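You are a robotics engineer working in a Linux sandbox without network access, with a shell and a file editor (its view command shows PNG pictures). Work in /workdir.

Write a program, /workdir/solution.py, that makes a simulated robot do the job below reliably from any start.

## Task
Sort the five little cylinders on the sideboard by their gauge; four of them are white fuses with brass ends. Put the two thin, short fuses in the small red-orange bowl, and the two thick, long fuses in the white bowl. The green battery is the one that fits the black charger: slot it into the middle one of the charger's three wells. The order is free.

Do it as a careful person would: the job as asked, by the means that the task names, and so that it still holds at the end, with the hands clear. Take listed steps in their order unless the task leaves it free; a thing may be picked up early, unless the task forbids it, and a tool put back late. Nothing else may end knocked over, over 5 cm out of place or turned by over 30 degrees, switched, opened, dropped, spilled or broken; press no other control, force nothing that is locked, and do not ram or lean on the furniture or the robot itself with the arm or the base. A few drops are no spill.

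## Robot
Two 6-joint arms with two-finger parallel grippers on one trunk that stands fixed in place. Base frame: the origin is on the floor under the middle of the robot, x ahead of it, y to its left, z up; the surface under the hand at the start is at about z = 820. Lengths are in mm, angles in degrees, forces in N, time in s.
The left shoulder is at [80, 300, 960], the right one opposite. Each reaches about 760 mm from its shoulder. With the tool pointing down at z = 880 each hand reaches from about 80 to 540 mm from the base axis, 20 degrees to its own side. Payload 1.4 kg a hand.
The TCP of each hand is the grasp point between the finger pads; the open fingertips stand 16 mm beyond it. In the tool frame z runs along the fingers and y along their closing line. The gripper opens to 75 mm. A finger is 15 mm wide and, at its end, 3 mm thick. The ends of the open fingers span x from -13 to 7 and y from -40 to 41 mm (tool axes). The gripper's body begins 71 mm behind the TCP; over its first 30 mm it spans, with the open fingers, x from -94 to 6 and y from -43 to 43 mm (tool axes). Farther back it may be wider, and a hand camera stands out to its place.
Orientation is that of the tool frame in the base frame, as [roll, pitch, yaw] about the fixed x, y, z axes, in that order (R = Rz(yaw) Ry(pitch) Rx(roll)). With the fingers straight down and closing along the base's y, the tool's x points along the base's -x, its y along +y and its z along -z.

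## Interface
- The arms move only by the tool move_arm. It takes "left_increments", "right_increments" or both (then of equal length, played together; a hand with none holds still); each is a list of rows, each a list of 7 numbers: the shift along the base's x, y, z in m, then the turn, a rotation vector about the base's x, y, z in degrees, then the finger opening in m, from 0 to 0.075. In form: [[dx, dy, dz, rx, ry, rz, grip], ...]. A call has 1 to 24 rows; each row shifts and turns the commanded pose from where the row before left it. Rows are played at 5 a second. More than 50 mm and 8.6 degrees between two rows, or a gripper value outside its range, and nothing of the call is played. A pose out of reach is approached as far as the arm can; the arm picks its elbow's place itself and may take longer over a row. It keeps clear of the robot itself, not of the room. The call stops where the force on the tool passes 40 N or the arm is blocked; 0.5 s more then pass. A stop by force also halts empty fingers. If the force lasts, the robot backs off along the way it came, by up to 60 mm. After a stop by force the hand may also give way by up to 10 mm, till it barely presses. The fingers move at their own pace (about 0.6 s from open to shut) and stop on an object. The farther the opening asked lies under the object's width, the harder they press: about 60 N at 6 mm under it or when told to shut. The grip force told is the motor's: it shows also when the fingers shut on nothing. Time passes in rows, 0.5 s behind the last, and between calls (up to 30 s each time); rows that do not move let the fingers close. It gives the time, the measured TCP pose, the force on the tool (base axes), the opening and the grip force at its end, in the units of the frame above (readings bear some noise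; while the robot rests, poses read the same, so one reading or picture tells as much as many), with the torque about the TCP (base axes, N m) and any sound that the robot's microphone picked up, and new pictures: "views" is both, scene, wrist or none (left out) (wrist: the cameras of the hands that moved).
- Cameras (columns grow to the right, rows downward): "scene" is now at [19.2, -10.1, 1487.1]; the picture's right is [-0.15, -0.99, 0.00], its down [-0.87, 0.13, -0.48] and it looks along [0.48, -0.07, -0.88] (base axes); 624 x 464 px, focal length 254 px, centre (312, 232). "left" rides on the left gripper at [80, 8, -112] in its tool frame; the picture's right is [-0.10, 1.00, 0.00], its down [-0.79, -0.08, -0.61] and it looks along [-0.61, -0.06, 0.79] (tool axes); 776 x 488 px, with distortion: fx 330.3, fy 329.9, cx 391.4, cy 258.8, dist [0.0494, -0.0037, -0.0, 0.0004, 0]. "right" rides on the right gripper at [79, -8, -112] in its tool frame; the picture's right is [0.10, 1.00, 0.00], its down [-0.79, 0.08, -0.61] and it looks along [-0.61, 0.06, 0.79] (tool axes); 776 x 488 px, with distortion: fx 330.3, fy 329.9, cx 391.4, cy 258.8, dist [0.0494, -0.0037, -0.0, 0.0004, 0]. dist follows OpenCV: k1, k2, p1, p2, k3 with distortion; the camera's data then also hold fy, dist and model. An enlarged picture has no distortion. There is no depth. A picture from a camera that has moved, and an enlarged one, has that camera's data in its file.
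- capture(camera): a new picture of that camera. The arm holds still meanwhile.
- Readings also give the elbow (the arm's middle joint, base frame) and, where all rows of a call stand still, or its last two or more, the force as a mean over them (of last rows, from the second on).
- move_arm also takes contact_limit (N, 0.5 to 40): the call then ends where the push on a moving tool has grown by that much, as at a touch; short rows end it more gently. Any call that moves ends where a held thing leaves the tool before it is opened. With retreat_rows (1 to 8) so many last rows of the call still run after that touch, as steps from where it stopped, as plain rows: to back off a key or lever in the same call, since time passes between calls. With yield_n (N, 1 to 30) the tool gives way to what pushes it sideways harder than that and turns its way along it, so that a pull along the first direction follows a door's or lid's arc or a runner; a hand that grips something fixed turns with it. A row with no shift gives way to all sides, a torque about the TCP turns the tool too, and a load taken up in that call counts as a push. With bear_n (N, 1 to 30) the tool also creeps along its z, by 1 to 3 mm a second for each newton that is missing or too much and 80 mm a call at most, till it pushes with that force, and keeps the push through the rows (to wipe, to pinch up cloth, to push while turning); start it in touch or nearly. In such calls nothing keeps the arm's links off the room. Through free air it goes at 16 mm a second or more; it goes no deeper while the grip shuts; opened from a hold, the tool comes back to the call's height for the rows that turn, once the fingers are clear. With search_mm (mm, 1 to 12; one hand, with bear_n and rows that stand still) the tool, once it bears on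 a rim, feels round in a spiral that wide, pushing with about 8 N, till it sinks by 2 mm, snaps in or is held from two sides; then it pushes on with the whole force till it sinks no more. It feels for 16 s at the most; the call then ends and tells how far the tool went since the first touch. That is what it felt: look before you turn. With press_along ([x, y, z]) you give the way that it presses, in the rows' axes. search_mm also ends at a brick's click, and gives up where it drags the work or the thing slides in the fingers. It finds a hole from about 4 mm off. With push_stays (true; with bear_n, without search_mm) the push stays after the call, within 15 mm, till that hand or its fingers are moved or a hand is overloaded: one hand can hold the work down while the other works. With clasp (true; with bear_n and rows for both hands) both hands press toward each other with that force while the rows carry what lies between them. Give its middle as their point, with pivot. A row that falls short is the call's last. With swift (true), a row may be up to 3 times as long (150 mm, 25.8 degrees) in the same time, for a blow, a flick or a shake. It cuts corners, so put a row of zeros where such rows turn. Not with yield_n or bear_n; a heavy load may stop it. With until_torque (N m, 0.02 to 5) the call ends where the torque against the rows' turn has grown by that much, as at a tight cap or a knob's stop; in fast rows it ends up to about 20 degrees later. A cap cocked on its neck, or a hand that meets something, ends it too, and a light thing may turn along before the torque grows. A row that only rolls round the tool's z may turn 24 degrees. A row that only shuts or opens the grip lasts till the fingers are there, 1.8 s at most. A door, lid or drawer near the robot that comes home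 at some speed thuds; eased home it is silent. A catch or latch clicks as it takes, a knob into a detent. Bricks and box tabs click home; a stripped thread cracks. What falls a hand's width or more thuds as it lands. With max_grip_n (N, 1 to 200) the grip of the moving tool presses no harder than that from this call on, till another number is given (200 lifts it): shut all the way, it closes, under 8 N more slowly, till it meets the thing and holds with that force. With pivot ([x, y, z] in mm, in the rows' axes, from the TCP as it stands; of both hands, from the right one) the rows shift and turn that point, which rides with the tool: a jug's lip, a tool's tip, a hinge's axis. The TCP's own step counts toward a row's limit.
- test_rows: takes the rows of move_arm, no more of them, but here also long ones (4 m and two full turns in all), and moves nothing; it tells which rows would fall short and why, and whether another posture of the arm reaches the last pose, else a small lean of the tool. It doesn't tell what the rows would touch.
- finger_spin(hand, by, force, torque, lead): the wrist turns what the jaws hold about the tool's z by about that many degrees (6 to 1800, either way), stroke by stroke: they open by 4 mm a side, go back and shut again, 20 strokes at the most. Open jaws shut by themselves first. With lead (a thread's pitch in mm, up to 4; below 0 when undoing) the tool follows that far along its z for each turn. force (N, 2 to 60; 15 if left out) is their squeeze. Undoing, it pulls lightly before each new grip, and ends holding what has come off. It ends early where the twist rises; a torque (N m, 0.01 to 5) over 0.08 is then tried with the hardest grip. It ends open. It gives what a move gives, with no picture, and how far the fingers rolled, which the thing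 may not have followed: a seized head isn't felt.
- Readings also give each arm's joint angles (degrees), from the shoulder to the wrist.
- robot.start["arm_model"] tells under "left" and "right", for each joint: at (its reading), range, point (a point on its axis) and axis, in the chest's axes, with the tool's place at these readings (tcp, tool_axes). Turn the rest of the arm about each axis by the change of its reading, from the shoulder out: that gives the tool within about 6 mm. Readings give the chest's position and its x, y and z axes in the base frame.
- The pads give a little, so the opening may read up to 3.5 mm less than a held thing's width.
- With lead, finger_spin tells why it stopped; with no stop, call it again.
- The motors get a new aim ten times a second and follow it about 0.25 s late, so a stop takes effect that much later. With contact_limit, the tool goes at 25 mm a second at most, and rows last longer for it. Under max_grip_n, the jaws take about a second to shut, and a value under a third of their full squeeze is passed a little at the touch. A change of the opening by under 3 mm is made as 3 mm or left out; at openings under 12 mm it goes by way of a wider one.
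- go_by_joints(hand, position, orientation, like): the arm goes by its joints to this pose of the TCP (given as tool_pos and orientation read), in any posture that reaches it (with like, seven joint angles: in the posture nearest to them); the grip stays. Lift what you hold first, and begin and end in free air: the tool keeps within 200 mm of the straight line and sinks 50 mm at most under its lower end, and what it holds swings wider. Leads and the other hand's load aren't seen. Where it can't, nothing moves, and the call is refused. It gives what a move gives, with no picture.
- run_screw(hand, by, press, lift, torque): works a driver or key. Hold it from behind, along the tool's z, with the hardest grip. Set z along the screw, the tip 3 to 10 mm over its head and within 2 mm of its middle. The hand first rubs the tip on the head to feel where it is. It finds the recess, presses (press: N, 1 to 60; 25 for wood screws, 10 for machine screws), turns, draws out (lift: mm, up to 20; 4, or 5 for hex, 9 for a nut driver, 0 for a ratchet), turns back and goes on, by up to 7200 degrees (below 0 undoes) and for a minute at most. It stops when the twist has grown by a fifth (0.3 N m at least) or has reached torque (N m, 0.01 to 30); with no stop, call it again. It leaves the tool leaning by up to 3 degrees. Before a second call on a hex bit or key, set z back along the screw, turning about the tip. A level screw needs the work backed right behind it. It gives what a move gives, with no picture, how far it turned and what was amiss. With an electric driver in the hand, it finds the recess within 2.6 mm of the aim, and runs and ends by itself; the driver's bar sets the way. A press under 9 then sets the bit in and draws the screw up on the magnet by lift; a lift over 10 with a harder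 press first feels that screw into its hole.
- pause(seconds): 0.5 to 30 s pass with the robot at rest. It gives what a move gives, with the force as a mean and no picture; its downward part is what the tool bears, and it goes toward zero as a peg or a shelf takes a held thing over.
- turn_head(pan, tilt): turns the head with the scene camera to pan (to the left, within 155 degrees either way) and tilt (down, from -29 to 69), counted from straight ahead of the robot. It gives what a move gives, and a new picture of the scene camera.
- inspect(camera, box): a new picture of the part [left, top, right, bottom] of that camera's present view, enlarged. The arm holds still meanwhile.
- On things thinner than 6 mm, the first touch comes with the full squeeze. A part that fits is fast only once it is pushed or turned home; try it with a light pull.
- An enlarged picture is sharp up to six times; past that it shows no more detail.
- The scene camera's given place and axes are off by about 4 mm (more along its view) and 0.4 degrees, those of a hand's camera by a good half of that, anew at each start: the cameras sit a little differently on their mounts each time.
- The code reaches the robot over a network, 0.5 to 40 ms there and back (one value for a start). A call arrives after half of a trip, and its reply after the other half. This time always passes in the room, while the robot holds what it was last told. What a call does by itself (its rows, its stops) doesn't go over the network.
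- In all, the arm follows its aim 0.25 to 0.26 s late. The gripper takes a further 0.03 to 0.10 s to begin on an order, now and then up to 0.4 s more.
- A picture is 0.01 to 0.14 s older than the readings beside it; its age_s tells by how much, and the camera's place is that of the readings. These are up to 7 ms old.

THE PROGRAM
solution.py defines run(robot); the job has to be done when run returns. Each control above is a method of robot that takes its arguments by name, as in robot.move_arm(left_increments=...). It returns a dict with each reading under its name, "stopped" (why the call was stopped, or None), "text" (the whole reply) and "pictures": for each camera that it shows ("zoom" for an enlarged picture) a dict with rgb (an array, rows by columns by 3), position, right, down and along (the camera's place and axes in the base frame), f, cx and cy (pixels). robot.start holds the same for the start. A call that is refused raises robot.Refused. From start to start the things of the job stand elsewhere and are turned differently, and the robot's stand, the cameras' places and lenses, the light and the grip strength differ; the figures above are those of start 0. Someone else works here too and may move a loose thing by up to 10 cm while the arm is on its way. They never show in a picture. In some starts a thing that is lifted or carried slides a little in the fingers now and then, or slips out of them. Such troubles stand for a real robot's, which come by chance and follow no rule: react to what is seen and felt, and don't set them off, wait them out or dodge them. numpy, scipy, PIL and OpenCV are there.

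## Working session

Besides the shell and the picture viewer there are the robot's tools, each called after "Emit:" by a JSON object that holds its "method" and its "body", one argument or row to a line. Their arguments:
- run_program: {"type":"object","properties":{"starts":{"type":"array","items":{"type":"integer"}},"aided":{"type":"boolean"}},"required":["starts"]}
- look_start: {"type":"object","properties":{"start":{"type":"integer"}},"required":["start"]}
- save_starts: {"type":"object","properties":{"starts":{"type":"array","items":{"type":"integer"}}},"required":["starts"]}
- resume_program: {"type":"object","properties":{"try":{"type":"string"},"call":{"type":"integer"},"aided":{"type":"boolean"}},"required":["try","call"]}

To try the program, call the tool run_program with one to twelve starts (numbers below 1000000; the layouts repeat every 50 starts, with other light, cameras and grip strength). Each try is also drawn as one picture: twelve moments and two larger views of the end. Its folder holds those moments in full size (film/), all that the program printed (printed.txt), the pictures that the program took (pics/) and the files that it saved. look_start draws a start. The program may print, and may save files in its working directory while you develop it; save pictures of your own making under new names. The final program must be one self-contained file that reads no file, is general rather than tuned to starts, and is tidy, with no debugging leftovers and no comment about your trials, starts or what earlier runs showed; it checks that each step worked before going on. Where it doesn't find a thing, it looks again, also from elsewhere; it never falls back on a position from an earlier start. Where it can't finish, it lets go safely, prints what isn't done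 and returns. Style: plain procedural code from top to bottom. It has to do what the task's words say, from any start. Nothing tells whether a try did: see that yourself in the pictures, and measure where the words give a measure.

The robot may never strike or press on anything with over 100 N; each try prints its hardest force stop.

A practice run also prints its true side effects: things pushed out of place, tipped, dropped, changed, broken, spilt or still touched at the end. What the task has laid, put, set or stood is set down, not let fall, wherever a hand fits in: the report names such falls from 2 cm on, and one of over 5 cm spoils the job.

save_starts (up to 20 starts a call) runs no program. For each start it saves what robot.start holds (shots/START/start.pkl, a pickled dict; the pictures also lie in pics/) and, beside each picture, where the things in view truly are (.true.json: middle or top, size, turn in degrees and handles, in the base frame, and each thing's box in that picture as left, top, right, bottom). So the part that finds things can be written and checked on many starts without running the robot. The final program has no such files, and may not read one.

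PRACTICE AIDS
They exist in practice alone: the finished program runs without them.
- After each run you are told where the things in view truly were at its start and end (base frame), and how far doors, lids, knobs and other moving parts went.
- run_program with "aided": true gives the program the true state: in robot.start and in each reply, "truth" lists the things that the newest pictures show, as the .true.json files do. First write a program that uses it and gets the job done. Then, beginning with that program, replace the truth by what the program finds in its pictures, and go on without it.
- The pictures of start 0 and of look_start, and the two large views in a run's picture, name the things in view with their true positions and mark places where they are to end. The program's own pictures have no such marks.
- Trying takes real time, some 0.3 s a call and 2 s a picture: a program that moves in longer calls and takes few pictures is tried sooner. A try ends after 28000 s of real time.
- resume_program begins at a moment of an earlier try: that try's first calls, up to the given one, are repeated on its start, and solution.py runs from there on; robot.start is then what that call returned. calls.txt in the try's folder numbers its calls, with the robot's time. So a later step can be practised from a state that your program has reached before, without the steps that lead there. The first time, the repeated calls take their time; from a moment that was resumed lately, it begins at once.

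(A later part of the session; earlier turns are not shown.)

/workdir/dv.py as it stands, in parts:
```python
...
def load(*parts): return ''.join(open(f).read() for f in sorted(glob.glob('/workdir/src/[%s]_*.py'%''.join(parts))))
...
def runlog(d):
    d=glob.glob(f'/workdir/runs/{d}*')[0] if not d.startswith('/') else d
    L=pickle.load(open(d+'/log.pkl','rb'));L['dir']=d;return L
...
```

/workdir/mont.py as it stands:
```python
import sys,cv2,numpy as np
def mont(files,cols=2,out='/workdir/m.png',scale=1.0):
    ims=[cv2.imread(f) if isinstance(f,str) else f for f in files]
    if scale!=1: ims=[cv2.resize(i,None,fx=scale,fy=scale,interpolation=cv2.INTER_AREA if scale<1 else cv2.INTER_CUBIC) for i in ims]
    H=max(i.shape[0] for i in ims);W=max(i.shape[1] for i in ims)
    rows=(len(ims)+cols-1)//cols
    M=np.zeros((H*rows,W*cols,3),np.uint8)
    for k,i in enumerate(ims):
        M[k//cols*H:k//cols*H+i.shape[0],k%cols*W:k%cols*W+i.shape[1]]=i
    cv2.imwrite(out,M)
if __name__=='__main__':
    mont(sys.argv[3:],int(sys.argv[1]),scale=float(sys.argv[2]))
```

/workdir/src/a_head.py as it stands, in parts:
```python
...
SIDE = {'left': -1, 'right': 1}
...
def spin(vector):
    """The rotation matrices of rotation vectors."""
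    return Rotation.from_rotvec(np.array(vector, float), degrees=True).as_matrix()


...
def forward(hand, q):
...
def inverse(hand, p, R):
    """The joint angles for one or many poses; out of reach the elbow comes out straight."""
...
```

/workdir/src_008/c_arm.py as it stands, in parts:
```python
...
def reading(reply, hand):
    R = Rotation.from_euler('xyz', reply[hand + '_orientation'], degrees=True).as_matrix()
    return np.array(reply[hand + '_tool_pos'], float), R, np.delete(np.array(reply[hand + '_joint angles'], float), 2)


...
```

```bash
cd /workdir && cat > hy.py <<'EOF'
from dv import *
def track(L):
    cmd={};out=[]
    prev=None
    for n,(name,k,r) in enumerate(L['calls'],1):
        if name=='turn_head':
            for h in SIDE: cmd[h]=reading(r,h)[:2]
            prev=r
        if name!='move_arm': continue
        h='left' if 'left_increments' in k else 'right'
        p,R=cmd[h];q0=inverse(h,p,R)
        for row in k[h+'_increments']:
            qb=inverse(h,p,R)
            p=p+np.array(row[:3])*1000;R=spin(row[3:6])@R
        cmd[h]=(p,R)
        rd=reading(r,h);bad=bool(r['stopped'] or 'out of reach' in r['text'])
        out.append(dict(n=n,h=h,qc=inverse(h,p,R),q=inverse(h,*rd[:2]),qr=rd[2],qc0=q0,qlast=inverse(h,p,R)-qb,q0=inverse(h,*reading(prev,h)[:2]),p=p,rp=rd[0],bad=bad,rows=len(k[h+'_increments']),cl='contact_limit' in k,F=np.array(r[h+'_force']),text=r['text']))
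        if bad: cmd[h]=rd[:2]
        prev=r
    return out
if __name__=='__main__':
    L=runlog(sys.argv[1]);a,b=int(sys.argv[2]),int(sys.argv[3])
    for e in track(L):
        if a<=e['n']<=b: print(e['n'],e['h'][0],e['rows'],'C' if e['cl'] else ' ','B' if e['bad'] else ' ','q',e['q'].round(0),'dq',e['q']-e['q0'],'dqc',e['qc']-e['qc0'],'lead',e['qc']-e['q'],e['p']-e['rp'])
EOF
python3 hy.py 011_start1 1 75
```

```text
2 l 3     q [ 0. 25. 87. 69. 91. -0.] dq [-0.  -1.3 -6.5  8.6  0.   0.1] dqc [-0.  -1.9 -6.9  8.9 -0.  -0. ] lead [ 0.  -0.6 -0.5  0.3 -0.  -0.1] [ 1.4 -0.1  5.4]
3 l 13     q [-29. -15. 112.  73.  89.  -9.] dq [-29.6 -40.8  25.5   4.2  -1.7  -8.7] dqc [-30.  -40.6  26.4   4.3  -2.2  -9.3] lead [-0.3 -0.5  0.5  0.4 -0.5 -0.7] [-3.3 -1.5 -0.6]
4 r 4     q [-0. 26. 87. 69. 90. -0.] dq [ 0.  -1.2 -6.6  8.8  0.   0.1] dqc [ 0.  -2.  -7.1  9.   0.   0. ] lead [-0.  -0.7 -0.4  0.3 -0.  -0.1] [ 1.4 -0.1  5.8]
5 r 13     q [-29. -15. 112.  73.  89. -10.] dq [-29.1 -41.1  25.8   4.4  -1.   -9.5] dqc [-29.4 -40.6  26.5   4.5  -1.4  -9.4] lead [-0.3 -0.2  0.3  0.3 -0.3 -0. ] [-2.3  1.2 -0.4]
9 l 24     q [27. 45. 42. 81. 89. -1.] dq [ 56.1  60.1 -70.4   8.4   0.6   8.1] dqc [ 56.5  61.6 -71.9   8.6   1.2   8.7] lead [ 0.1  1.  -1.1  0.6  0.1 -0. ] [ 0.7 -0.9 -3.3]
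10 l 4     q [31. 50. 35. 82. 89. -0.] dq [ 4.8  5.6 -6.5  0.9 -0.1  0.8] dqc [ 4.9  5.3 -6.2  0.7  0.1  0.7] lead [ 0.2  0.7 -0.8  0.4  0.3 -0. ] [ 0.3 -1.  -2.4]
11 l 2     q [32. 51. 35. 82. 89. -0.] dq [ 0.   0.  -0.1  0.1  0.   0. ] dqc [0. 0. 0. 0. 0. 0.] lead [ 0.2  0.7 -0.7  0.3  0.3 -0.1] [ 0.4 -0.8 -2.6]
12 l 16     q [ 36.  53.  32.  84.  91. -69.] dq [  4.2   2.6  -2.9   1.9   1.3 -69.2] dqc [  4.1   2.1  -2.4   1.8   1.1 -69.4] lead [ 0.1  0.2 -0.2  0.2  0.1 -0.3] [ 0.  -0.2 -0.3]
13 l 2     q [ 36.  53.  32.  84.  91. -69.] dq [-0.  -0.   0.1 -0.  -0.  -0. ] dqc [0. 0. 0. 0. 0. 0.] lead [ 0.1  0.2 -0.3  0.2  0.1 -0.3] [ 0.  -0.3 -0.3]
14 l 23     q [ 32.  53.  33.  74. 101.  29.] dq [ -3.2   0.    0.3 -10.   10.8  98.6] dqc [-3.5 -0.3  0.1 -9.8 11.  99.1] lead [-0.1 -0.1 -0.6  0.4  0.4  0.3] [1.2 1.8 3.3]
15 l 2     q [ 33.  53.  32.  74. 101.  29.] dq [ 0.   0.2 -0.3  0.2  0.   0.1] dqc [0. 0. 0. 0. 0. 0.] lead [-0.2 -0.3 -0.3  0.1  0.3  0.2] [1.4 1.9 3.8]
16 l 15     q [31. 21. 94. 22. 90.  0.] dq [ -1.8 -32.3  61.5 -52.2 -11.7 -29. ] dqc [ -1.9 -32.7  62.  -52.8 -12.6 -29.4] lead [-0.3 -0.7  0.2 -0.5 -0.6 -0.3] [1.1 0.4 5.2]
17 l 2     q [31. 21. 94. 22. 90.  0.] dq [-0.1 -0.   0.2 -0.2 -0.2 -0.1] dqc [0. 0. 0. 0. 0. 0.] lead [-0.1 -0.7  0.  -0.3 -0.4 -0.2] [ 1.  -0.2  6. ]
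18 l 15     q [ 29.  54.  30.  76.  76. -29.] dq [ -1.8  32.5 -64.   53.6 -13.3 -29.1] dqc [ -1.9  34.2 -64.9  54.3 -13.2 -29.2] lead [-0.2  1.  -0.9  0.5 -0.4 -0.3] [ 0.9  0.3 -4.2]
19 l 2     q [ 29.  53.  31.  75.  76. -29.] dq [-0.  -0.2  0.4 -0.3 -0.1 -0. ] dqc [0. 0. 0. 0. 0. 0.] lead [-0.1  1.2 -1.3  0.7 -0.3 -0.3] [ 0.8  0.3 -4.3]
20 l 23     q [26. 51. 38. 80. 88. 71.] dq [-3.  -2.6  7.7  5.  11.6 99.3] dqc [-3.1 -3.8  7.6  5.2 12.1 99.7] lead [-0.2  0.  -1.4  0.9  0.1  0.1] [1.3 1.9 5.7]
21 l 2     q [26. 51. 38. 80. 88. 71.] dq [ 0.   0.  -0.1  0.1  0.   0. ] dqc [0. 0. 0. 0. 0. 0.] lead [-0.2 -0.  -1.3  0.9  0.1  0.1] [1.3 2.  5.6]
22 l 16     q [30. 55. 30. 64. 89.  1.] dq [  4.5   4.3  -8.3 -16.3   0.8 -69.3] dqc [  5.    5.3  -7.7 -17.    1.  -70.1] lead [ 0.3  1.  -0.7  0.2  0.3 -0.7] [ 0.3 -1.8 -5.7]
23 l 2     q [30. 55. 30. 64. 89.  1.] dq [ 0.1  0.   0.3 -0.3 -0.  -0.2] dqc [0. 0. 0. 0. 0. 0.] lead [ 0.2  1.  -1.   0.5  0.3 -0.5] [ 0.3 -0.8 -4.2]
24 l 24     q [-14.   6.  88.  72.  88.  -7.] dq [-44.  -49.1  57.4   7.8  -1.   -8.2] dqc [-44.4 -50.6  58.7   7.8  -1.3  -7.8] lead [-0.1 -0.5  0.3  0.5 -0.  -0.1] [-3.7 -0.3  1. ]
25 l 9     q [-32. -15. 112.  75.  87. -10.] dq [-18.4 -21.   24.2   3.4  -0.5  -3.1] dqc [-18.4 -20.8  24.2   3.1  -0.5  -3.4] lead [-0.  -0.3  0.3  0.2 -0.1 -0.4] [-2.1 -1.1 -0.4]
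26 r 24     q [25. 50. 35. 83. 89. -0.] dq [ 54.9  65.1 -77.7  10.4   0.9   9.5] dqc [ 55.4  65.7 -77.7  10.3   1.3   9.7] lead [ 0.2  0.5 -0.1  0.2  0.2  0.2] [-1.1  1.1 -3.4]
27 r 1     q [28. 52. 31. 84. 89.  0.] dq [ 2.4  2.9 -3.5  0.6 -0.   0.4] dqc [ 2.3  2.7 -3.3  0.4  0.1  0.4] lead [ 0.1  0.3  0.2 -0.   0.2  0.1] [-0.6  0.1 -3.4]
28 r 2     q [28. 52. 32. 84. 89.  0.] dq [ 0.  -0.   0.2 -0.1  0.   0. ] dqc [0. 0. 0. 0. 0. 0.] lead [ 0.1  0.4 -0.   0.1  0.2  0.1] [-0.2 -0.1 -2.8]
29 r 17     q [24. 53. 33. 81. 88. 72.] dq [-3.3  0.8  0.9 -3.  -1.4 72.1] dqc [-3.7 -0.3  1.8 -3.7 -2.  72.2] lead [-0.4 -0.7  0.9 -0.6 -0.3  0.2] [ 1.4 -1.8  2.9]
30 r 2     q [24. 53. 32. 81. 88. 72.] dq [ 0.   0.  -0.1  0.   0.   0. ] dqc [0. 0. 0. 0. 0. 0.] lead [-0.4 -0.8  0.9 -0.7 -0.3  0.2] [ 1.4 -1.8  2.8]
31 r 23     q [ 27.  47.  45.  66.  76. -26.] dq [  2.5  -6.4  12.6 -15.1 -11.6 -98.9] dqc [  3.1  -6.6  11.8 -14.8 -11.4 -99.3] lead [ 0.2 -1.   0.1 -0.3 -0.1 -0.2] [-0.2  2.3  8. ]
32 r 2     q [ 27.  47.  45.  66.  76. -27.] dq [ 0.1 -0.   0.  -0.   0.1 -0. ] dqc [0. 0. 0. 0. 0. 0.] lead [ 0.1 -0.9  0.1 -0.3 -0.2 -0.2] [-0.   1.9  7.8]
33 r 12     q [29. 17. 98. 18. 89.  2.] dq [  1.9 -29.5  53.3 -47.6  12.7  28.7] dqc [  1.9 -29.4  53.6 -47.8  13.   29.3] lead [ 0.1 -0.9  0.4 -0.4  0.1  0.3] [-0.8  0.8  5.4]
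34 r 2     q [29. 17. 98. 18. 89.  2.] dq [-0.  -0.   0.  -0.  -0.1 -0.1] dqc [0. 0. 0. 0. 0. 0.] lead [ 0.2 -0.8  0.4 -0.4  0.2  0.4] [-0.7  0.8  5.5]
35 r 12     q [ 31.  45.  46.  65. 102.  32.] dq [  1.7  27.8 -52.6  47.1  12.8  30. ] dqc [  1.7  29.  -53.   47.6  12.7  29.6] lead [ 0.2  0.3 -0.   0.1  0.1  0.1] [-0.8  1.  -2.5]
36 r 2     q [ 31.  45.  46.  65. 102.  32.] dq [ 0.   0.1 -0.3  0.1 -0.  -0.1] dqc [0. 0. 0. 0. 0. 0.] lead [ 0.2  0.2  0.2 -0.   0.1  0.1] [-0.9  0.7 -2.8]
37 r 23     q [ 34.  56.  27.  83.  91. -67.] dq [  3.3  10.7 -18.6  18.1 -11.2 -99. ] dqc [  3.3  10.5 -19.   18.4 -11.6 -99.3] lead [ 0.2 -0.  -0.2  0.3 -0.2 -0.2] [-1.3  1.7  1. ]
38 r 2     q [ 34.  56.  27.  83.  91. -67.] dq [-0.  -0.2  0.1 -0.  -0.1  0. ] dqc [0. 0. 0. 0. 0. 0.] lead [ 0.2  0.2 -0.4  0.3 -0.2 -0.2] [-1.2  1.8 -0.2]
39 r 16     q [29. 57. 27. 62. 90.  2.] dq [ -4.6   1.3  -0.5 -21.   -1.   69.4] dqc [ -5.    1.6  -1.1 -20.7  -0.9  69.9] lead [-0.2  0.4 -1.   0.6 -0.1  0.3] [ 0.9 -1.3  0.6]
40 r 2     q [29. 57. 27. 62. 90.  2.] dq [ 0.   0.2  0.   0.1  0.  -0.1] dqc [0. 0. 0. 0. 0. 0.] lead [-0.2  0.2 -1.   0.5 -0.1  0.4] [ 1.2 -1.1  2.8]
41 r 24     q [-13.   2.  91.  70.  88.  -5.] dq [-42.4 -55.1  64.1   7.1  -1.4  -6.8] dqc [-42.7 -56.   65.4   6.9  -1.6  -7.5] lead [-0.5 -0.7  0.3  0.3 -0.4 -0.3] [-3.2 -1.4  1.9]
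42 r 8     q [-29. -19. 115.  72.  88.  -7.] dq [-15.8 -20.6  23.7   2.3  -0.5  -2.9] dqc [-15.7 -20.4  23.8   2.5  -0.6  -2.9] lead [-0.4 -0.4  0.3  0.5 -0.5 -0.3] [-3.1  1.5 -0.2]
43 r 23     q [ 25.   5. 128. -15.  91.   2.] dq [ 54.3  23.4  13.3 -86.9   2.7   9.8] dqc [ 54.7  24.2  13.5 -87.9   3.1  10.2] lead [ 0.1  0.5  0.4 -0.5 -0.1  0. ] [-1.1  0.5 -4.8]
44 r 2     q [ 25.   5. 128. -15.  91.   2.] dq [ 0. -0.  0. -0.  0.  0.] dqc [0. 0. 0. 0. 0. 0.] lead [ 0.   0.5  0.4 -0.5 -0.1  0. ] [-1.   0.4 -4.8]
45 r 7     q [ 25.  26. 101.  -9.  90.   2.] dq [ -0.4  20.7 -26.8   5.9  -0.2  -0.1] dqc [ -0.6  20.9 -27.9   6.9  -0.5  -0.3] lead [-0.1  0.7 -0.7  0.5 -0.5 -0.1] [ 1.3  0.5 -3.6]
46 r 3 C   q [ 25.  30. 103. -15.  90.   2.] dq [-0.4  4.9  1.4 -6.  -0.6 -0.3] dqc [-0.3  4.7  2.5 -7.  -0.1 -0.4] lead [-0.1  0.6  0.4 -0.5 -0.  -0.2] [-0.9 -1.2 -7.1]
47 r 2     q [ 25.  30. 103. -15.  90.   2.] dq [ 0. -0.  0. -0.  0.  0.] dqc [0. 0. 0. 0. 0. 0.] lead [-0.1  0.6  0.4 -0.5 -0.  -0.2] [-0.8 -1.3 -7.1]
48 r 1     q [ 25.  30. 103. -15.  90.   2.] dq [-0.2 -0.1  0.8 -0.4 -0.1 -0.3] dqc [-0.2 -0.5  0.9 -0.4  0.2 -0.2] lead [-0.1  0.1  0.4 -0.5  0.3 -0.1] [ 0.  -2.3 -2.8]
49 r 1 C   q [ 25.  32. 105. -19.  90.   2.] dq [ 0.   1.3  1.7 -3.9  0.6  0.1] dqc [-0.1  1.8  1.5 -3.8  0.3  0.1] lead [-0.2  0.6  0.2 -0.4 -0.  -0.1] [-0.2 -2.1 -6.5]
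50 r 1 C   q [ 25.  34. 106. -22.  90.   2.] dq [-0.   2.3  0.8 -2.9  0.  -0. ] dqc [-0.1  2.3  0.6 -2.5 -0.3 -0. ] lead [-0.2  0.6  0.1  0.1 -0.3 -0.1] [-0.7 -1.9 -6.7]
51 r 1 C   q [ 24.  35. 106. -23.  90.   2.] dq [-0.1  1.1  0.2 -0.7 -0.3  0.2] dqc [-0.1  1.   0.3 -1.1 -0.3  0. ] lead [-0.2  0.6  0.2 -0.3 -0.4 -0.2] [-0.8 -1.3 -6.1]
52 r 3     q [ 24.  35. 106. -23.  90.   2.] dq [-0.   0.   0.  -0.  -0.1 -0. ] dqc [0. 0. 0. 0. 0. 0.] lead [-0.1  0.6  0.2 -0.3 -0.2 -0.2] [-0.8 -1.3 -6.1]
53 r 8     q [24. 27. 99. -6. 90.  2.] dq [ 0.  -8.4 -6.8 17.1 -0.  -0.1] dqc [ -0.  -10.   -7.8  17.7   0.   -0. ] lead [-0.2 -1.  -0.8  0.4 -0.2 -0.1] [ 2.7  0.2 13.8]
54 r 2     q [24. 25. 97. -2. 90.  2.] dq [-0.1 -1.5 -2.5  3.9 -0.1 -0. ] dqc [ 0.  -1.5 -2.7  4.1  0.  -0. ] lead [-0.1 -0.9 -1.   0.6 -0.2 -0.1] [ 2.1  0.6 14. ]
55 r 12     q [24. 56. 46. 16. 90.  2.] dq [ -0.5  31.4 -51.1  17.6   0.    0. ] dqc [ -0.7  33.6 -52.2  18.4   0.1   0.3] lead [-0.3  1.3 -2.1  1.4 -0.1  0.2] [ 2.5 -1.7 -3.6]
56 r 2     q [24. 56. 46. 16. 90.  2.] dq [-0. -0.  0.  0. -0. -0.] dqc [0. 0. 0. 0. 0. 0.] lead [-0.2  1.3 -2.1  1.4 -0.1  0.2] [ 2.5 -1.6 -3.7]
57 l 24     q [ 17.  45.  38.  73.  84. -11.] dq [ 49.   59.6 -73.6  -2.2  -3.6  -0.6] dqc [ 49.1  60.4 -73.9  -2.2  -3.6  -0.4] lead [ 0.2  0.7 -0.3  0.1 -0.1 -0.1] [ 0.4 -1.7 -3.9]
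58 l 3     q [ 23.  51.  31.  72.  83. -11.] dq [ 6.1  6.9 -7.3 -1.4 -0.4  0.1] dqc [ 6.1  7.5 -9.  -0.4 -0.4 -0.1] lead [ 0.1  1.2 -2.1  1.1 -0.2 -0.3] [ 0.4 -1.8 -1.1]
59 r 2 C   q [23. 60. 42. 16. 90.  2.] dq [-0.6  3.8 -3.7  0.6 -0.2 -0.2] dqc [-0.6  3.3 -1.6 -1.3 -0.4 -0.5] lead [-0.2  0.8  0.1 -0.6 -0.3 -0.1] [ 1.8 -1.5 -7.8]
60 r 1 C   q [23. 61. 46. 12. 89.  1.] dq [-0.1  0.3  4.2 -4.1 -0.4 -0.3] dqc [-0.  -0.4  4.2 -4.2 -0.2 -0.3] lead [-0.2  0.   0.1 -0.6 -0.2 -0.1] [ 1.8 -1.2  0.7]
61 r 2     q [23. 61. 46. 12. 89.  1.] dq [ 0.  -0.   0.1 -0.1  0.1  0. ] dqc [0. 0. 0. 0. 0. 0.] lead [-0.2  0.   0.  -0.5 -0.3 -0.1] [ 1.8 -1.1  1. ]
63 l 2     q [ 23.  52.  31.  72.  83. -11.] dq [ 0.  -0.1  0.1 -0.1  0.   0. ] dqc [0. 0. 0. 0. 0. 0.] lead [ 0.1  1.  -1.8  0.9 -0.2 -0.2] [ 0.7 -1.4 -0.8]
65 r 1 C   q [23. 60. 50.  7. 89.  1.] dq [-0.  -0.3  3.8 -4.8 -0.1 -0. ] dqc [ 0.  -1.2  3.2 -4.5  0.  -0.1] lead [-0.2 -0.9 -0.6 -0.2 -0.2 -0.1] [ 3.4 -0.4 15.7]
66 r 1 C   q [23. 60. 50.  6. 89.  1.] dq [ 0.  -0.2  0.2 -1.2  0.1  0. ] dqc [ 0.  -0.5  0.8 -1.5  0.1 -0. ] lead [-0.2 -1.2  0.  -0.6 -0.2 -0.2] [ 2.6 -0.7 15.6]
67 r 2     q [23. 60. 50.  6. 89.  1.] dq [ 0.  -0.   0.1 -0.   0.   0. ] dqc [0. 0. 0. 0. 0. 0.] lead [-0.2 -1.1 -0.1 -0.5 -0.2 -0.2] [ 2.7 -0.7 15.6]
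69 l 2     q [ 23.  52.  31.  72.  83. -11.] dq [0. 0. 0. 0. 0. 0.] dqc [0. 0. 0. 0. 0. 0.] lead [ 0.1  1.1 -1.9  0.9 -0.2 -0.2] [ 0.7 -1.4 -0.7]
71 r 1     q [23. 60. 47.  9. 89.  1.] dq [-0.4  0.  -2.9  2.7 -0.5 -0.1] dqc [-0.5  1.6 -4.   3.6 -0.8  0.2] lead [-0.3  0.5 -1.2  0.4 -0.5  0.1] [ 2.7 -1.2  2.3]
72 r 1 C   q [23. 61. 45. 11. 89.  2.] dq [-0.1  0.7 -2.6  2.4 -0.2  0.2] dqc [-0.1  1.3 -3.   3.  -0.3  0.3] lead [-0.3  1.1 -1.5  1.  -0.6  0.1] [ 1.6 -1.5 -4.6]
73 r 1 C   q [23. 62. 44. 13. 89.  2.] dq [-0.1  0.7 -1.   1.6 -0.2  0.2] dqc [-0.   0.5 -1.   1.4 -0.1  0. ] lead [-0.3  1.  -1.5  0.8 -0.6 -0.1] [ 1.7 -0.9 -2.8]
74 r 1 C   q [23. 61. 44. 12. 88.  1.] dq [-0.  -0.   0.2 -0.5 -0.4 -0.3] dqc [ 0.1 -0.1  1.  -1.2  0.  -0.2] lead [-0.2  0.9 -0.7  0.1 -0.2  0. ] [ 1.4 -1.  -5.9]
75 r 1 C   q [23. 62. 44. 12. 89.  2.] dq [-0.   0.3  0.2 -0.2  0.3  0.3] dqc [ 0.1 -0.   0.7 -0.7  0.4  0.1] lead [-0.1  0.6 -0.1 -0.4 -0.2 -0.2] [ 1.1 -0.3 -4.9]
```

```bash
cd /workdir && cat > hy2.py <<'EOF'
from hy import *
np.set_printoptions(precision=2,suppress=True,linewidth=200)
for s in range(1,9):
    L=runlog(f'011_start{s}');T=track(L)
    for h in SIDE:
        E=[e for e in T if e['h']==h and not e['bad'] and e['q'][2]>38 and e['q'][1]>10]
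        if len(E)<15: continue
        txt=''
        for j in range(6):
            up=[(e['qc']-e['q'])[j] for e in E if e['qlast'][j]>0.15 and (e['q']-e['q0'])[j]>0.4]
            dn=[(e['qc']-e['q'])[j] for e in E if e['qlast'][j]<-0.15 and (e['q']-e['q0'])[j]<-0.4]
            f=lambda x:'%5.2f±%.2f'%(np.median(x),1.48*np.median(np.abs(x-np.median(x)))) if len(x) else '    -     '
            txt+=f' | {f(up)} {f(dn)}'
        print(s,h[0],'%3d'%len(E),txt)
EOF
python3 hy2.py
```

```text
1 l  56  |  0.08±0.12 -0.15±0.04 |  0.34±0.44 -0.88±0.38 |  0.33±0.70 -0.14±0.58 |  0.27±0.51 -0.40±0.37 |  0.23±0.13 -0.38±0.26 | -0.11±0.17 -0.31±0.06
1 r 168  |  0.14±0.25 -0.34±0.45 |  0.63±0.51 -0.98±0.35 |  0.13±0.55 -0.49±0.91 |  0.39±0.39 -0.44±0.60 |  0.18±0.25 -0.24±0.23 |  0.16±0.27 -0.26±0.11
2 l 153  |  0.17±0.07 -0.06±0.13 |  0.52±0.17 -1.00±0.23 |  0.23±0.30 -0.71±0.32 |  0.34±0.48 -0.58±0.42 |  0.47±0.17 -0.20±0.44 |  0.07±0.10 -0.23±0.22
2 r 118  |  0.16±0.11 -0.19±0.15 |  1.16±0.52 -0.37±0.25 | -0.51±0.79 -1.41±0.82 |  1.06±0.33  0.08±0.44 |  0.29±0.05 -0.25±0.06 |  0.30±0.26 -0.23±0.10
3 l  30  |  0.24±0.11 -0.20±0.03 |  0.35±0.33 -1.33±0.18 |  0.73±0.55 -0.38±0.45 |  0.27±0.41 -0.79±0.38 |  0.33±0.00 -0.11±0.02 |  0.41±0.11  0.23±0.12
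3 r  65  |  0.17±0.11 -0.10±0.13 |  0.74±0.14 -0.75±0.25 |  0.20±0.46 -0.67±0.33 |  0.39±0.37 -0.42±0.44 |  0.23±0.00 -0.36±0.23 |  0.23±0.15 -0.44±0.01
4 l 239  |  0.14±0.10 -0.14±0.16 |  0.51±0.33 -1.05±0.25 |  0.39±0.49 -0.64±0.54 |  0.42±0.38 -0.64±0.45 |  0.09±0.22 -0.20±0.19 |  0.26±0.17 -0.25±0.15
4 r 222  |  0.16±0.18 -0.14±0.09 |  0.86±0.26 -0.62±0.27 |  0.08±0.38 -0.75±0.40 |  0.32±0.38 -0.57±0.49 |  0.14±0.22 -0.19±0.18 |  0.11±0.33 -0.25±0.07
5 l  85  |  0.13±0.16 -0.15±0.09 |  0.71±0.66 -0.71±0.34 | -0.11±0.60 -0.31±0.94 |  0.22±0.33 -0.30±0.53 |  0.34±0.14 -0.24±0.12 |  0.60±0.06 -0.12±0.13
5 r 101  |  0.26±0.19 -0.16±0.15 |  0.20±0.34 -0.98±0.38 |  0.99±0.74  0.15±0.67 |  0.22±0.43 -0.73±0.38 |  0.36±0.07 -0.29±0.08 |  0.24±0.11 -0.03±0.19
6 l  79  |  0.25±0.10 -0.06±0.11 |  0.70±0.22 -0.73±0.35 |  0.09±0.33 -1.01±0.46 |  0.59±0.53 -0.44±0.33 |  0.22±0.09 -0.22±0.11 |  0.49±0.18 -0.03±0.07
6 r  69  |  0.32±0.08 -0.15±0.13 |  0.73±0.44 -0.66±0.11 |  0.10±0.41 -0.65±0.42 |  0.42±0.16 -0.26±0.51 |  0.35±0.01 -0.28±0.18 |  0.19±0.14 -0.36±0.10
7 l  73  |  0.33±0.08  0.02±0.14 |  0.90±0.24 -0.68±0.25 | -0.47±0.78 -1.00±0.51 |  0.51±0.32 -0.19±0.63 |  0.23±0.18 -0.08±0.04 |  0.41±0.04  0.02±0.17
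7 r 110  |  0.26±0.09 -0.07±0.12 |  0.74±0.21 -0.66±0.26 |  0.03±0.59 -0.33±0.22 |  0.09±0.14 -0.35±0.37 |  0.39±0.19 -0.09±0.04 |  0.38±0.19 -0.17±0.28
8 l  71  | -0.01±0.09 -0.39±0.04 |  0.54±0.21 -0.87±0.23 |  0.56±0.44 -0.03±0.55 |  0.11±0.36 -0.45±0.39 |  0.07±0.08 -0.55±0.21 |  0.25±0.13 -0.36±0.12
8 r 136  |  0.09±0.09 -0.33±0.05 |  0.63±0.25 -0.95±0.14 |  0.39±0.37 -0.67±0.44 |  0.29±0.40 -0.41±0.41 |  0.47±0.27 -0.46±0.12 |  0.19±0.15 -0.21±0.05
```

```bash
cd /workdir && cat > hy3.py <<'EOF'
from hy import *
np.set_printoptions(precision=2,suppress=True,linewidth=200)
def seqs(L):
    cmd={};out={h:[] for h in SIDE}
    for n,(name,k,r) in enumerate(L['calls'],1):
        if name=='turn_head':
            for h in SIDE: cmd[h]=reading(r,h)[:2]
        if name!='move_arm': continue
        h='left' if 'left_increments' in k else 'right'
        p,R=cmd[h];Q=[inverse(h,p,R)]
        for row in k[h+'_increments']:
            p=p+np.array(row[:3])*1000;R=spin(row[3:6])@R;Q.append(inverse(h,p,R))
        cmd[h]=(p,R);rd=reading(r,h);bad=bool(r['stopped'] or 'out of reach' in r['text'])
        out[h].append(dict(n=n,Q=np.array(Q),p=p,rd=rd,q=inverse(h,*rd[:2]),bad=bad))
        if bad: cmd[h]=rd[:2]
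    return out
if __name__=='__main__':
  D=[(s,seqs(runlog(f'011_start{s}'))) for s in range(1,9)]
  pickle.dump(D,open('hy.pkl','wb'))
  B=np.array([0.17,0.75,0.45,0.42,0.28,0.22])
  def ev(band,mode,verbose=False):
    err=[]
    for s,S in D:
        for h,E in S.items():
            e=np.zeros(6)
            for a,b in zip(E,E[1:]):
                e0=e.copy()
                for d in np.diff(b['Q'],axis=0): e=np.clip(e+d,-band,band)
                if a['bad'] or b['bad'] or a['q'][1]<15 or len(b['Q'])>4 or np.abs(b['Q'][-1]-b['Q'][0]).max()<0.05 or b['rd'][0][2]<850: continue
                if mode=='cart': x=b['p']-(a['p']-a['rd'][0])-b['rd'][0]
                else:
                    q=b['Q'][-1]-(a['Q'][-1]-a['q'])+e0-e
                    x=forward(h,q)[0]-forward(h,b['q'])[0]
                err.append(x)
    err=np.array(err);print(mode,band,len(err),'rms',np.sqrt((err**2).mean(0)),'med',np.median(np.abs(err),0),'p90',np.percentile(np.abs(err),90,0))
  ev(B*0,'cart');ev(B*0,'j')
  for k in (0.5,0.7,0.85,1,1.2): ev(B*k,'j')
EOF
python3 hy3.py
```

```text
cart [0. 0. 0. 0. 0. 0.] 866 rms [1.36 1.   4.81] med [0.71 0.5  2.07] p90 [2.18 1.5  7.75]
j [0. 0. 0. 0. 0. 0.] 866 rms [1.36 1.   4.81] med [0.71 0.51 2.06] p90 [2.1  1.51 7.72]
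j [0.09 0.38 0.23 0.21 0.14 0.11] 866 rms [1.33 0.97 3.66] med [0.69 0.56 1.56] p90 [2.03 1.43 6.37]
j [0.12 0.52 0.32 0.29 0.2  0.15] 866 rms [1.35 1.   3.44] med [0.66 0.56 1.4 ] p90 [2.08 1.49 5.59]
j [0.14 0.64 0.38 0.36 0.24 0.19] 866 rms [1.37 1.02 3.37] med [0.69 0.55 1.39] p90 [2.09 1.54 5.31]
j [0.17 0.75 0.45 0.42 0.28 0.22] 866 rms [1.41 1.04 3.38] med [0.66 0.56 1.32] p90 [2.2  1.59 5.2 ]
j [0.2  0.9  0.54 0.5  0.34 0.26] 866 rms [1.49 1.09 3.52] med [0.66 0.58 1.32] p90 [2.34 1.63 5.6 ]
```

```bash
cd /workdir && cat > hy4.py <<'EOF'
from hy3 import *
np.set_printoptions(precision=1,suppress=True,linewidth=220)
D=pickle.load(open('hy.pkl','rb'))
band=np.array([0.17,0.75,0.45,0.42,0.28,0.22])*0.85
rows=[]
for s,S in D:
    for h,E in S.items():
        e=np.zeros(6)
        for a,b in zip(E,E[1:]):
            e0=e.copy()
            for d in np.diff(b['Q'],axis=0): e=np.clip(e+d,-band,band)
            if a['bad'] or b['bad'] or a['q'][1]<15 or len(b['Q'])>4 or np.abs(b['Q'][-1]-b['Q'][0]).max()<0.05 or b['rd'][0][2]<850: continue
            q=b['Q'][-1]-(a['Q'][-1]-a['q'])+e0-e
            x=forward(h,q)[0]-forward(h,b['q'])[0]
            rows.append((s,h[0],b['n'],b['n']-a['n'],b['q'][1:4].round(0),x,'dqc',(b['Q'][-1]-b['Q'][0])[1:4],'dq',(b['q']-a['q'])[1:4],'dqr',(b['rd'][2]-a['rd'][2])[1:4],'lead',(a['Q'][-1]-a['q'])[1:4],(b['Q'][-1]-b['q'])[1:4],'e',e0[1:4]))
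big=[r for r in rows if abs(r[5][2])>6]
print(len(big),len(rows))
for r in big[::2]: print(*r)
for lo,hi in ((20,35),(35,45),(45,60),(60,90),(90,140)):
    x=np.array([r[5] for r in rows if lo<=r[4][1]<hi]);print(lo,hi,len(x),np.sqrt((x**2).mean(0)) if len(x) else '')
EOF
python3 hy4.py
```

```text
69 866
1 l 315 1 [59. 33. 79.] [ 0.8 -0.  -8. ] dqc [ 3.3  1.  -4.5] dq [ 2.5  0.2 -3.9] dqr [ 2.6  0.1 -3.8] lead [-1.1  0.6 -0.5] [-0.3  1.5 -1. ] e [ 0.3 -0.4 -0.3]
1 r 78 1 [62. 47.  9.] [0.2 0.9 6.8] dqc [-0.   0.7 -0.8] dq [ 0.2  1.8 -1.9] dqr [ 0.1  1.9 -2.1] lead [ 0.5  0.5 -1.1] [ 0.4 -0.6 -0. ] e [ 0.4  0.4 -0.4]
1 r 98 1 [62. 43. 13.] [0.4 0.  6.3] dqc [-0.6  3.  -3.3] dq [ 0.3  2.4 -2.7] dqr [ 0.2  2.6 -2.9] lead [ 0.1 -0.6 -0. ] [-0.8 -0.  -0.6] e [-0.5  0.4 -0.4]
1 r 132 4 [60. 48. 12.] [1.1 0.6 9.5] dqc [-1.9  3.4 -2.1] dq [-1.1  3.2 -1.6] dqr [-1.1  3.2 -1.6] lead [-0.5 -0.1 -0.4] [-1.3  0.1 -0.9] e [-0.6  0.4 -0.4]
1 r 177 1 [62. 34. 82.] [3.6 2.7 9.6] dqc [-0.7  1.4 -0.1] dq [ 0.   2.2 -0.4] dqr [ 0.   2.2 -0.5] lead [ 0.1  0.4 -0.4] [-0.7 -0.3 -0. ] e [-0.2 -0.4 -0.4]
1 r 181 1 [64. 33. 82.] [4.3 2.  8. ] dqc [-2.   3.9 -0.1] dq [-0.7  4.8 -0.4] dqr [-0.8  5.1 -0.5] lead [ 0.9 -0.2  0.1] [-0.4 -1.1  0.4] e [ 0.6 -0.4  0.4]
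1 r 209 1 [67. 26. 69.] [-3.4 -1.6 -9.1] dqc [-0.8  1.7 -1.9] dq [ 0.5 -1.  -0.7] dqr [ 0.1 -0.3 -1.2] lead [-0.5 -0.1 -0.3] [-1.8  2.6 -1.6] e [ 0.2  0.4 -0.4]
1 r 213 1 [65. 36. 62.] [-0.1 -2.2 -6.4] dqc [-1.   4.5 -3.9] dq [ 0.   3.  -2.9] dqr [ 0.2  2.8 -2.8] lead [ 0.  -0.6  0.1] [-1.   0.8 -0.9] e [ 0.5  0.4 -0.4]
1 r 287 1 [48. 67. 33.] [-0.7  0.3 -6. ] dqc [ 2.5  2.3 -3.7] dq [ 1.4  2.5 -3.7] dqr [ 1.5  2.4 -3.7] lead [-0.8  2.3 -2. ] [ 0.2  2.1 -1.9] e [ 0.4  0.4 -0.4]
2 l 84 1 [49. 72. -6.] [-1.6  0.8 -6.6] dqc [ 0.7  0.4 -0.9] dq [ 0.3  0.3 -1.3] dqr [ 0.3  0.2 -1.3] lead [ 0.7  0.2 -0.7] [ 1.1  0.3 -0.3] e [ 0.6  0.4 -0.4]
2 l 139 1 [48. 74. -9.] [-3.   1.6 -6.6] dqc [ 0.2  0.8 -0.3] dq [ 0.   0.9 -2. ] dqr [ 0.1  0.8 -1.9] lead [ 0.6  0.9 -1. ] [0.8 0.7 0.7] e [ 0.6  0.4 -0.4]
2 r 293 1 [ 27. 103.  11.] [-5.8  2.5 -6.1] dqc [ 0.7  0.4 -0.1] dq [ 0.4  0.1 -1.1] dqr [ 0.3  0.2 -1.2] lead [ 2.  -0.1  0. ] [2.3 0.2 1. ] e [ 0.6  0.4 -0.4]
3 r 73 4 [55. 61.  7.] [-0.1 -1.1  8.7] dqc [-1.2  3.2 -3.3] dq [-0.2  2.7 -3. ] dqr [-0.2  2.8 -3. ] lead [-0.   0.2 -0.5] [-1.1  0.7 -0.8] e [-0.6  0.2  0.1]
3 r 148 1 [58. 44. 51.] [ -2.    1.  -10.9] dqc [ -0.4  12.3 -11.9] dq [ -0.4  11.7 -11.4] dqr [ -0.4  11.7 -11.4] lead [ 0.6 -0.3  0. ] [ 0.6  0.4 -0.6] e [ 0.6 -0.4  0.4]
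3 r 158 1 [53. 42. 58.] [-0.8 -0.  -7.6] dqc [-0.8  4.9 -3.2] dq [-1.1  4.6 -2.8] dqr [-1.1  4.6 -3. ] lead [-0.5 -0.5  0.3] [-0.3 -0.1  0. ] e [ 0.6 -0.4  0.4]
3 r 161 1 [52. 58. 42.] [ 1.3 -0.5  6.7] dqc [ 0.9  4.6 -5.1] dq [ 0.1  5.8 -6.2] dqr [-0.1  6.2 -6.5] lead [ 0.   1.  -1.1] [ 0.9 -0.3 -0. ] e [-0.6  0.4 -0.4]
4 l 80 1 [ 38.  93. -17.] [-4.6  1.6 -6.7] dqc [ 0.3  0.7 -0.2] dq [ 0.4  0.3 -1.6] dqr [ 0.3  0.3 -1.5] lead [ 1.1  0.8 -1.2] [1.  1.2 0.1] e [ 0.6  0.4 -0.4]
4 l 125 1 [ 37.  94. -17.] [-1.3  0.3 -6.3] dqc [ 0.7  0.2 -0.7] dq [ 0.3  0.  -0.6] dqr [ 0.3  0.  -0.6] lead [ 0.4  0.5 -0.4] [ 0.9  0.7 -0.4] e [ 0.6  0.4 -0.4]
4 l 366 1 [ 38.  93. -17.] [-2.5  2.2 -7.4] dqc [ 0.6  0.4 -0.5] dq [ 0.3  0.1 -1.1] dqr [ 0.4  0.  -1. ] lead [ 0.6  0.3 -0.4] [0.9 0.6 0.1] e [ 0.6  0.4 -0.4]
4 l 401 4 [35. 89. -8.] [-1.4  0.6 -7.4] dqc [ 1.   0.6 -1.4] dq [ 0.2 -0.1 -1.1] dqr [ 0.1  0.  -1.3] lead [-0.5 -0.5 -0.2] [ 0.3  0.2 -0.4] e [ 0.3 -0.4  0.2]
4 l 523 1 [67. 29. 51.] [ 2.  -0.5  7.1] dqc [-1.3  2.9 -2.6] dq [ 0.   2.3 -1.9] dqr [ 0.1  2.2 -1.9] lead [-1.4  2.9 -2.1] [-2.7  3.5 -2.7] e [-0.2  0.4 -0.4]
4 l 530 1 [67. 29. 53.] [ 7.9 -5.9 20.2] dqc [-0.6  0.4  2.5] dq [0.2 2.8 2. ] dqr [0.1 3.1 1.8] lead [-0.9  3.8 -1.6] [-1.7  1.4 -1.1] e [ 0.5 -0.4 -0.4]
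4 l 533 1 [70. 29. 48.] [ 3.4 -3.2 -8.2] dqc [-0.8  2.2 -2.8] dq [-1.2  2.4 -1.2] dqr [-1.1  2.3 -1.1] lead [-0.8  5.  -3.9] [-0.4  4.9 -5.5] e [ 0.6  0.4 -0.4]
4 r 491 1 [72. 23. 43.] [ -3.2  -2.  -13.3] dqc [ 1.7 -3.1  0.7] dq [ 1.8 -5.9  1.8] dqr [ 1.5 -5.2  1.4] lead [ 1.  -2.7  1. ] [ 0.9  0.  -0. ] e [ 0.2  0.4 -0.4]
4 r 494 1 [71. 28. 41.] [-1.1 -1.1 -7.9] dqc [ 0.5 -0.7  0.4] dq [-0.3 -0.9  0.5] dqr [-0.4 -0.8  0.4] lead [-0.1 -1.1 -0. ] [ 0.6 -0.8 -0.1] e [-0.6  0.4 -0.4]
5 l 68 1 [71. 29. 23.] [ 2.2 -0.8  6.7] dqc [-0.5  0.6  0.5] dq [ 0.9 -1.1  1.5] dqr [ 0.6 -0.4  1.1] lead [ 0.8 -0.3 -0.5] [-0.6  1.4 -1.5] e [ 0.6 -0.4 -0.1]
5 l 76 1 [70. 31. 19.] [ -4.3   2.  -22.6] dqc [-2.3  5.9 -5.2] dq [-4.4  9.2 -8.5] dqr [-4.1  8.7 -8.3] lead [-2.4  4.3 -3.5] [-0.3  1.  -0.2] e [ 0.6 -0.4  0.4]
5 l 78 1 [70. 31. 20.] [-0.5  0.2 -8.4] dqc [-1.   2.6 -2.2] dq [-3.7  8.5 -6.2] dqr [-3.4  7.8 -5.8] lead [-1.8  4.1 -2.5] [ 0.9 -1.8  1.5] e [ 0.6 -0.4  0.4]
5 l 80 1 [71. 30. 20.] [ -3.   -0.2 -13.3] dqc [-2.   5.6 -4.7] dq [-2.9  7.4 -6.5] dqr [-2.8  7.3 -6.3] lead [-1.   2.3 -1.9] [-0.1  0.5 -0.2] e [ 0.6 -0.4  0.4]
5 r 132 1 [61. 37. 65.] [ -0.3  -1.  -10. ] dqc [ 2.1  7.5 -9.9] dq [ 2.7  5.9 -9. ] dqr [ 2.6  6.  -9. ] lead [ 0.7 -0.7  0.1] [ 0.2  1.  -0.8] e [ 0.6 -0.4 -0.4]
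6 l 201 1 [70. 29. 41.] [-5.5  3.3 -6.5] dqc [-4.4 12.9 -9.2] dq [-1.3  7.7 -7. ] dqr [-1.2  7.5 -6.9] lead [ 4.3 -7.3  3. ] [ 1.2 -2.1  0.7] e [ 0.6 -0.4  0.4]
7 l 74 1 [64. 44. 10.] [-0.3  0.3  6.4] dqc [-0.2  1.2 -1.1] dq [ 0.1  2.5 -2.8] dqr [ 0.1  2.5 -2.8] lead [ 0.8 -0.  -0.7] [ 0.4 -1.3  0.9] e [ 0.4  0.4 -0.4]
7 r 159 1 [64. 31. 83.] [-2.4 -0.6 -7.2] dqc [ 1.9 -3.6  0.4] dq [ 0.8 -4.3  0.6] dqr [ 0.8 -4.2  0.5] lead [-0.2 -1.1  0.3] [ 0.9 -0.4  0. ] e [-0.3  0.4 -0.4]
7 r 161 1 [64. 32. 83.] [-2.5  0.  -6.2] dqc [ 1.1 -2.1 -0.8] dq [ 0.  -2.8 -0.2] dqr [ 0.1 -2.8 -0.2] lead [-0.8 -0.7  0.1] [ 0.3 -0.  -0.5] e [-0.6  0.4 -0.3]
8 r 215 1 [54. 36. 85.] [-1.1 -0.5 -6.6] dqc [ 1.9 -9.   7.2] dq [  0.8 -10.    7.6] dqr [  0.8 -10.1   7.6] lead [-0.4 -1.   0.9] [ 0.7 -0.   0.4] e [-0.2 -0.4  0.4]
20 35 115 [2.4 1.8 6.3]
35 45 92 [1.2 0.8 3.7]
45 60 183 [1.1 0.8 2.8]
60 90 268 [1.1 0.9 2.3]
90 140 208 [1.2 0.9 2.4]
```

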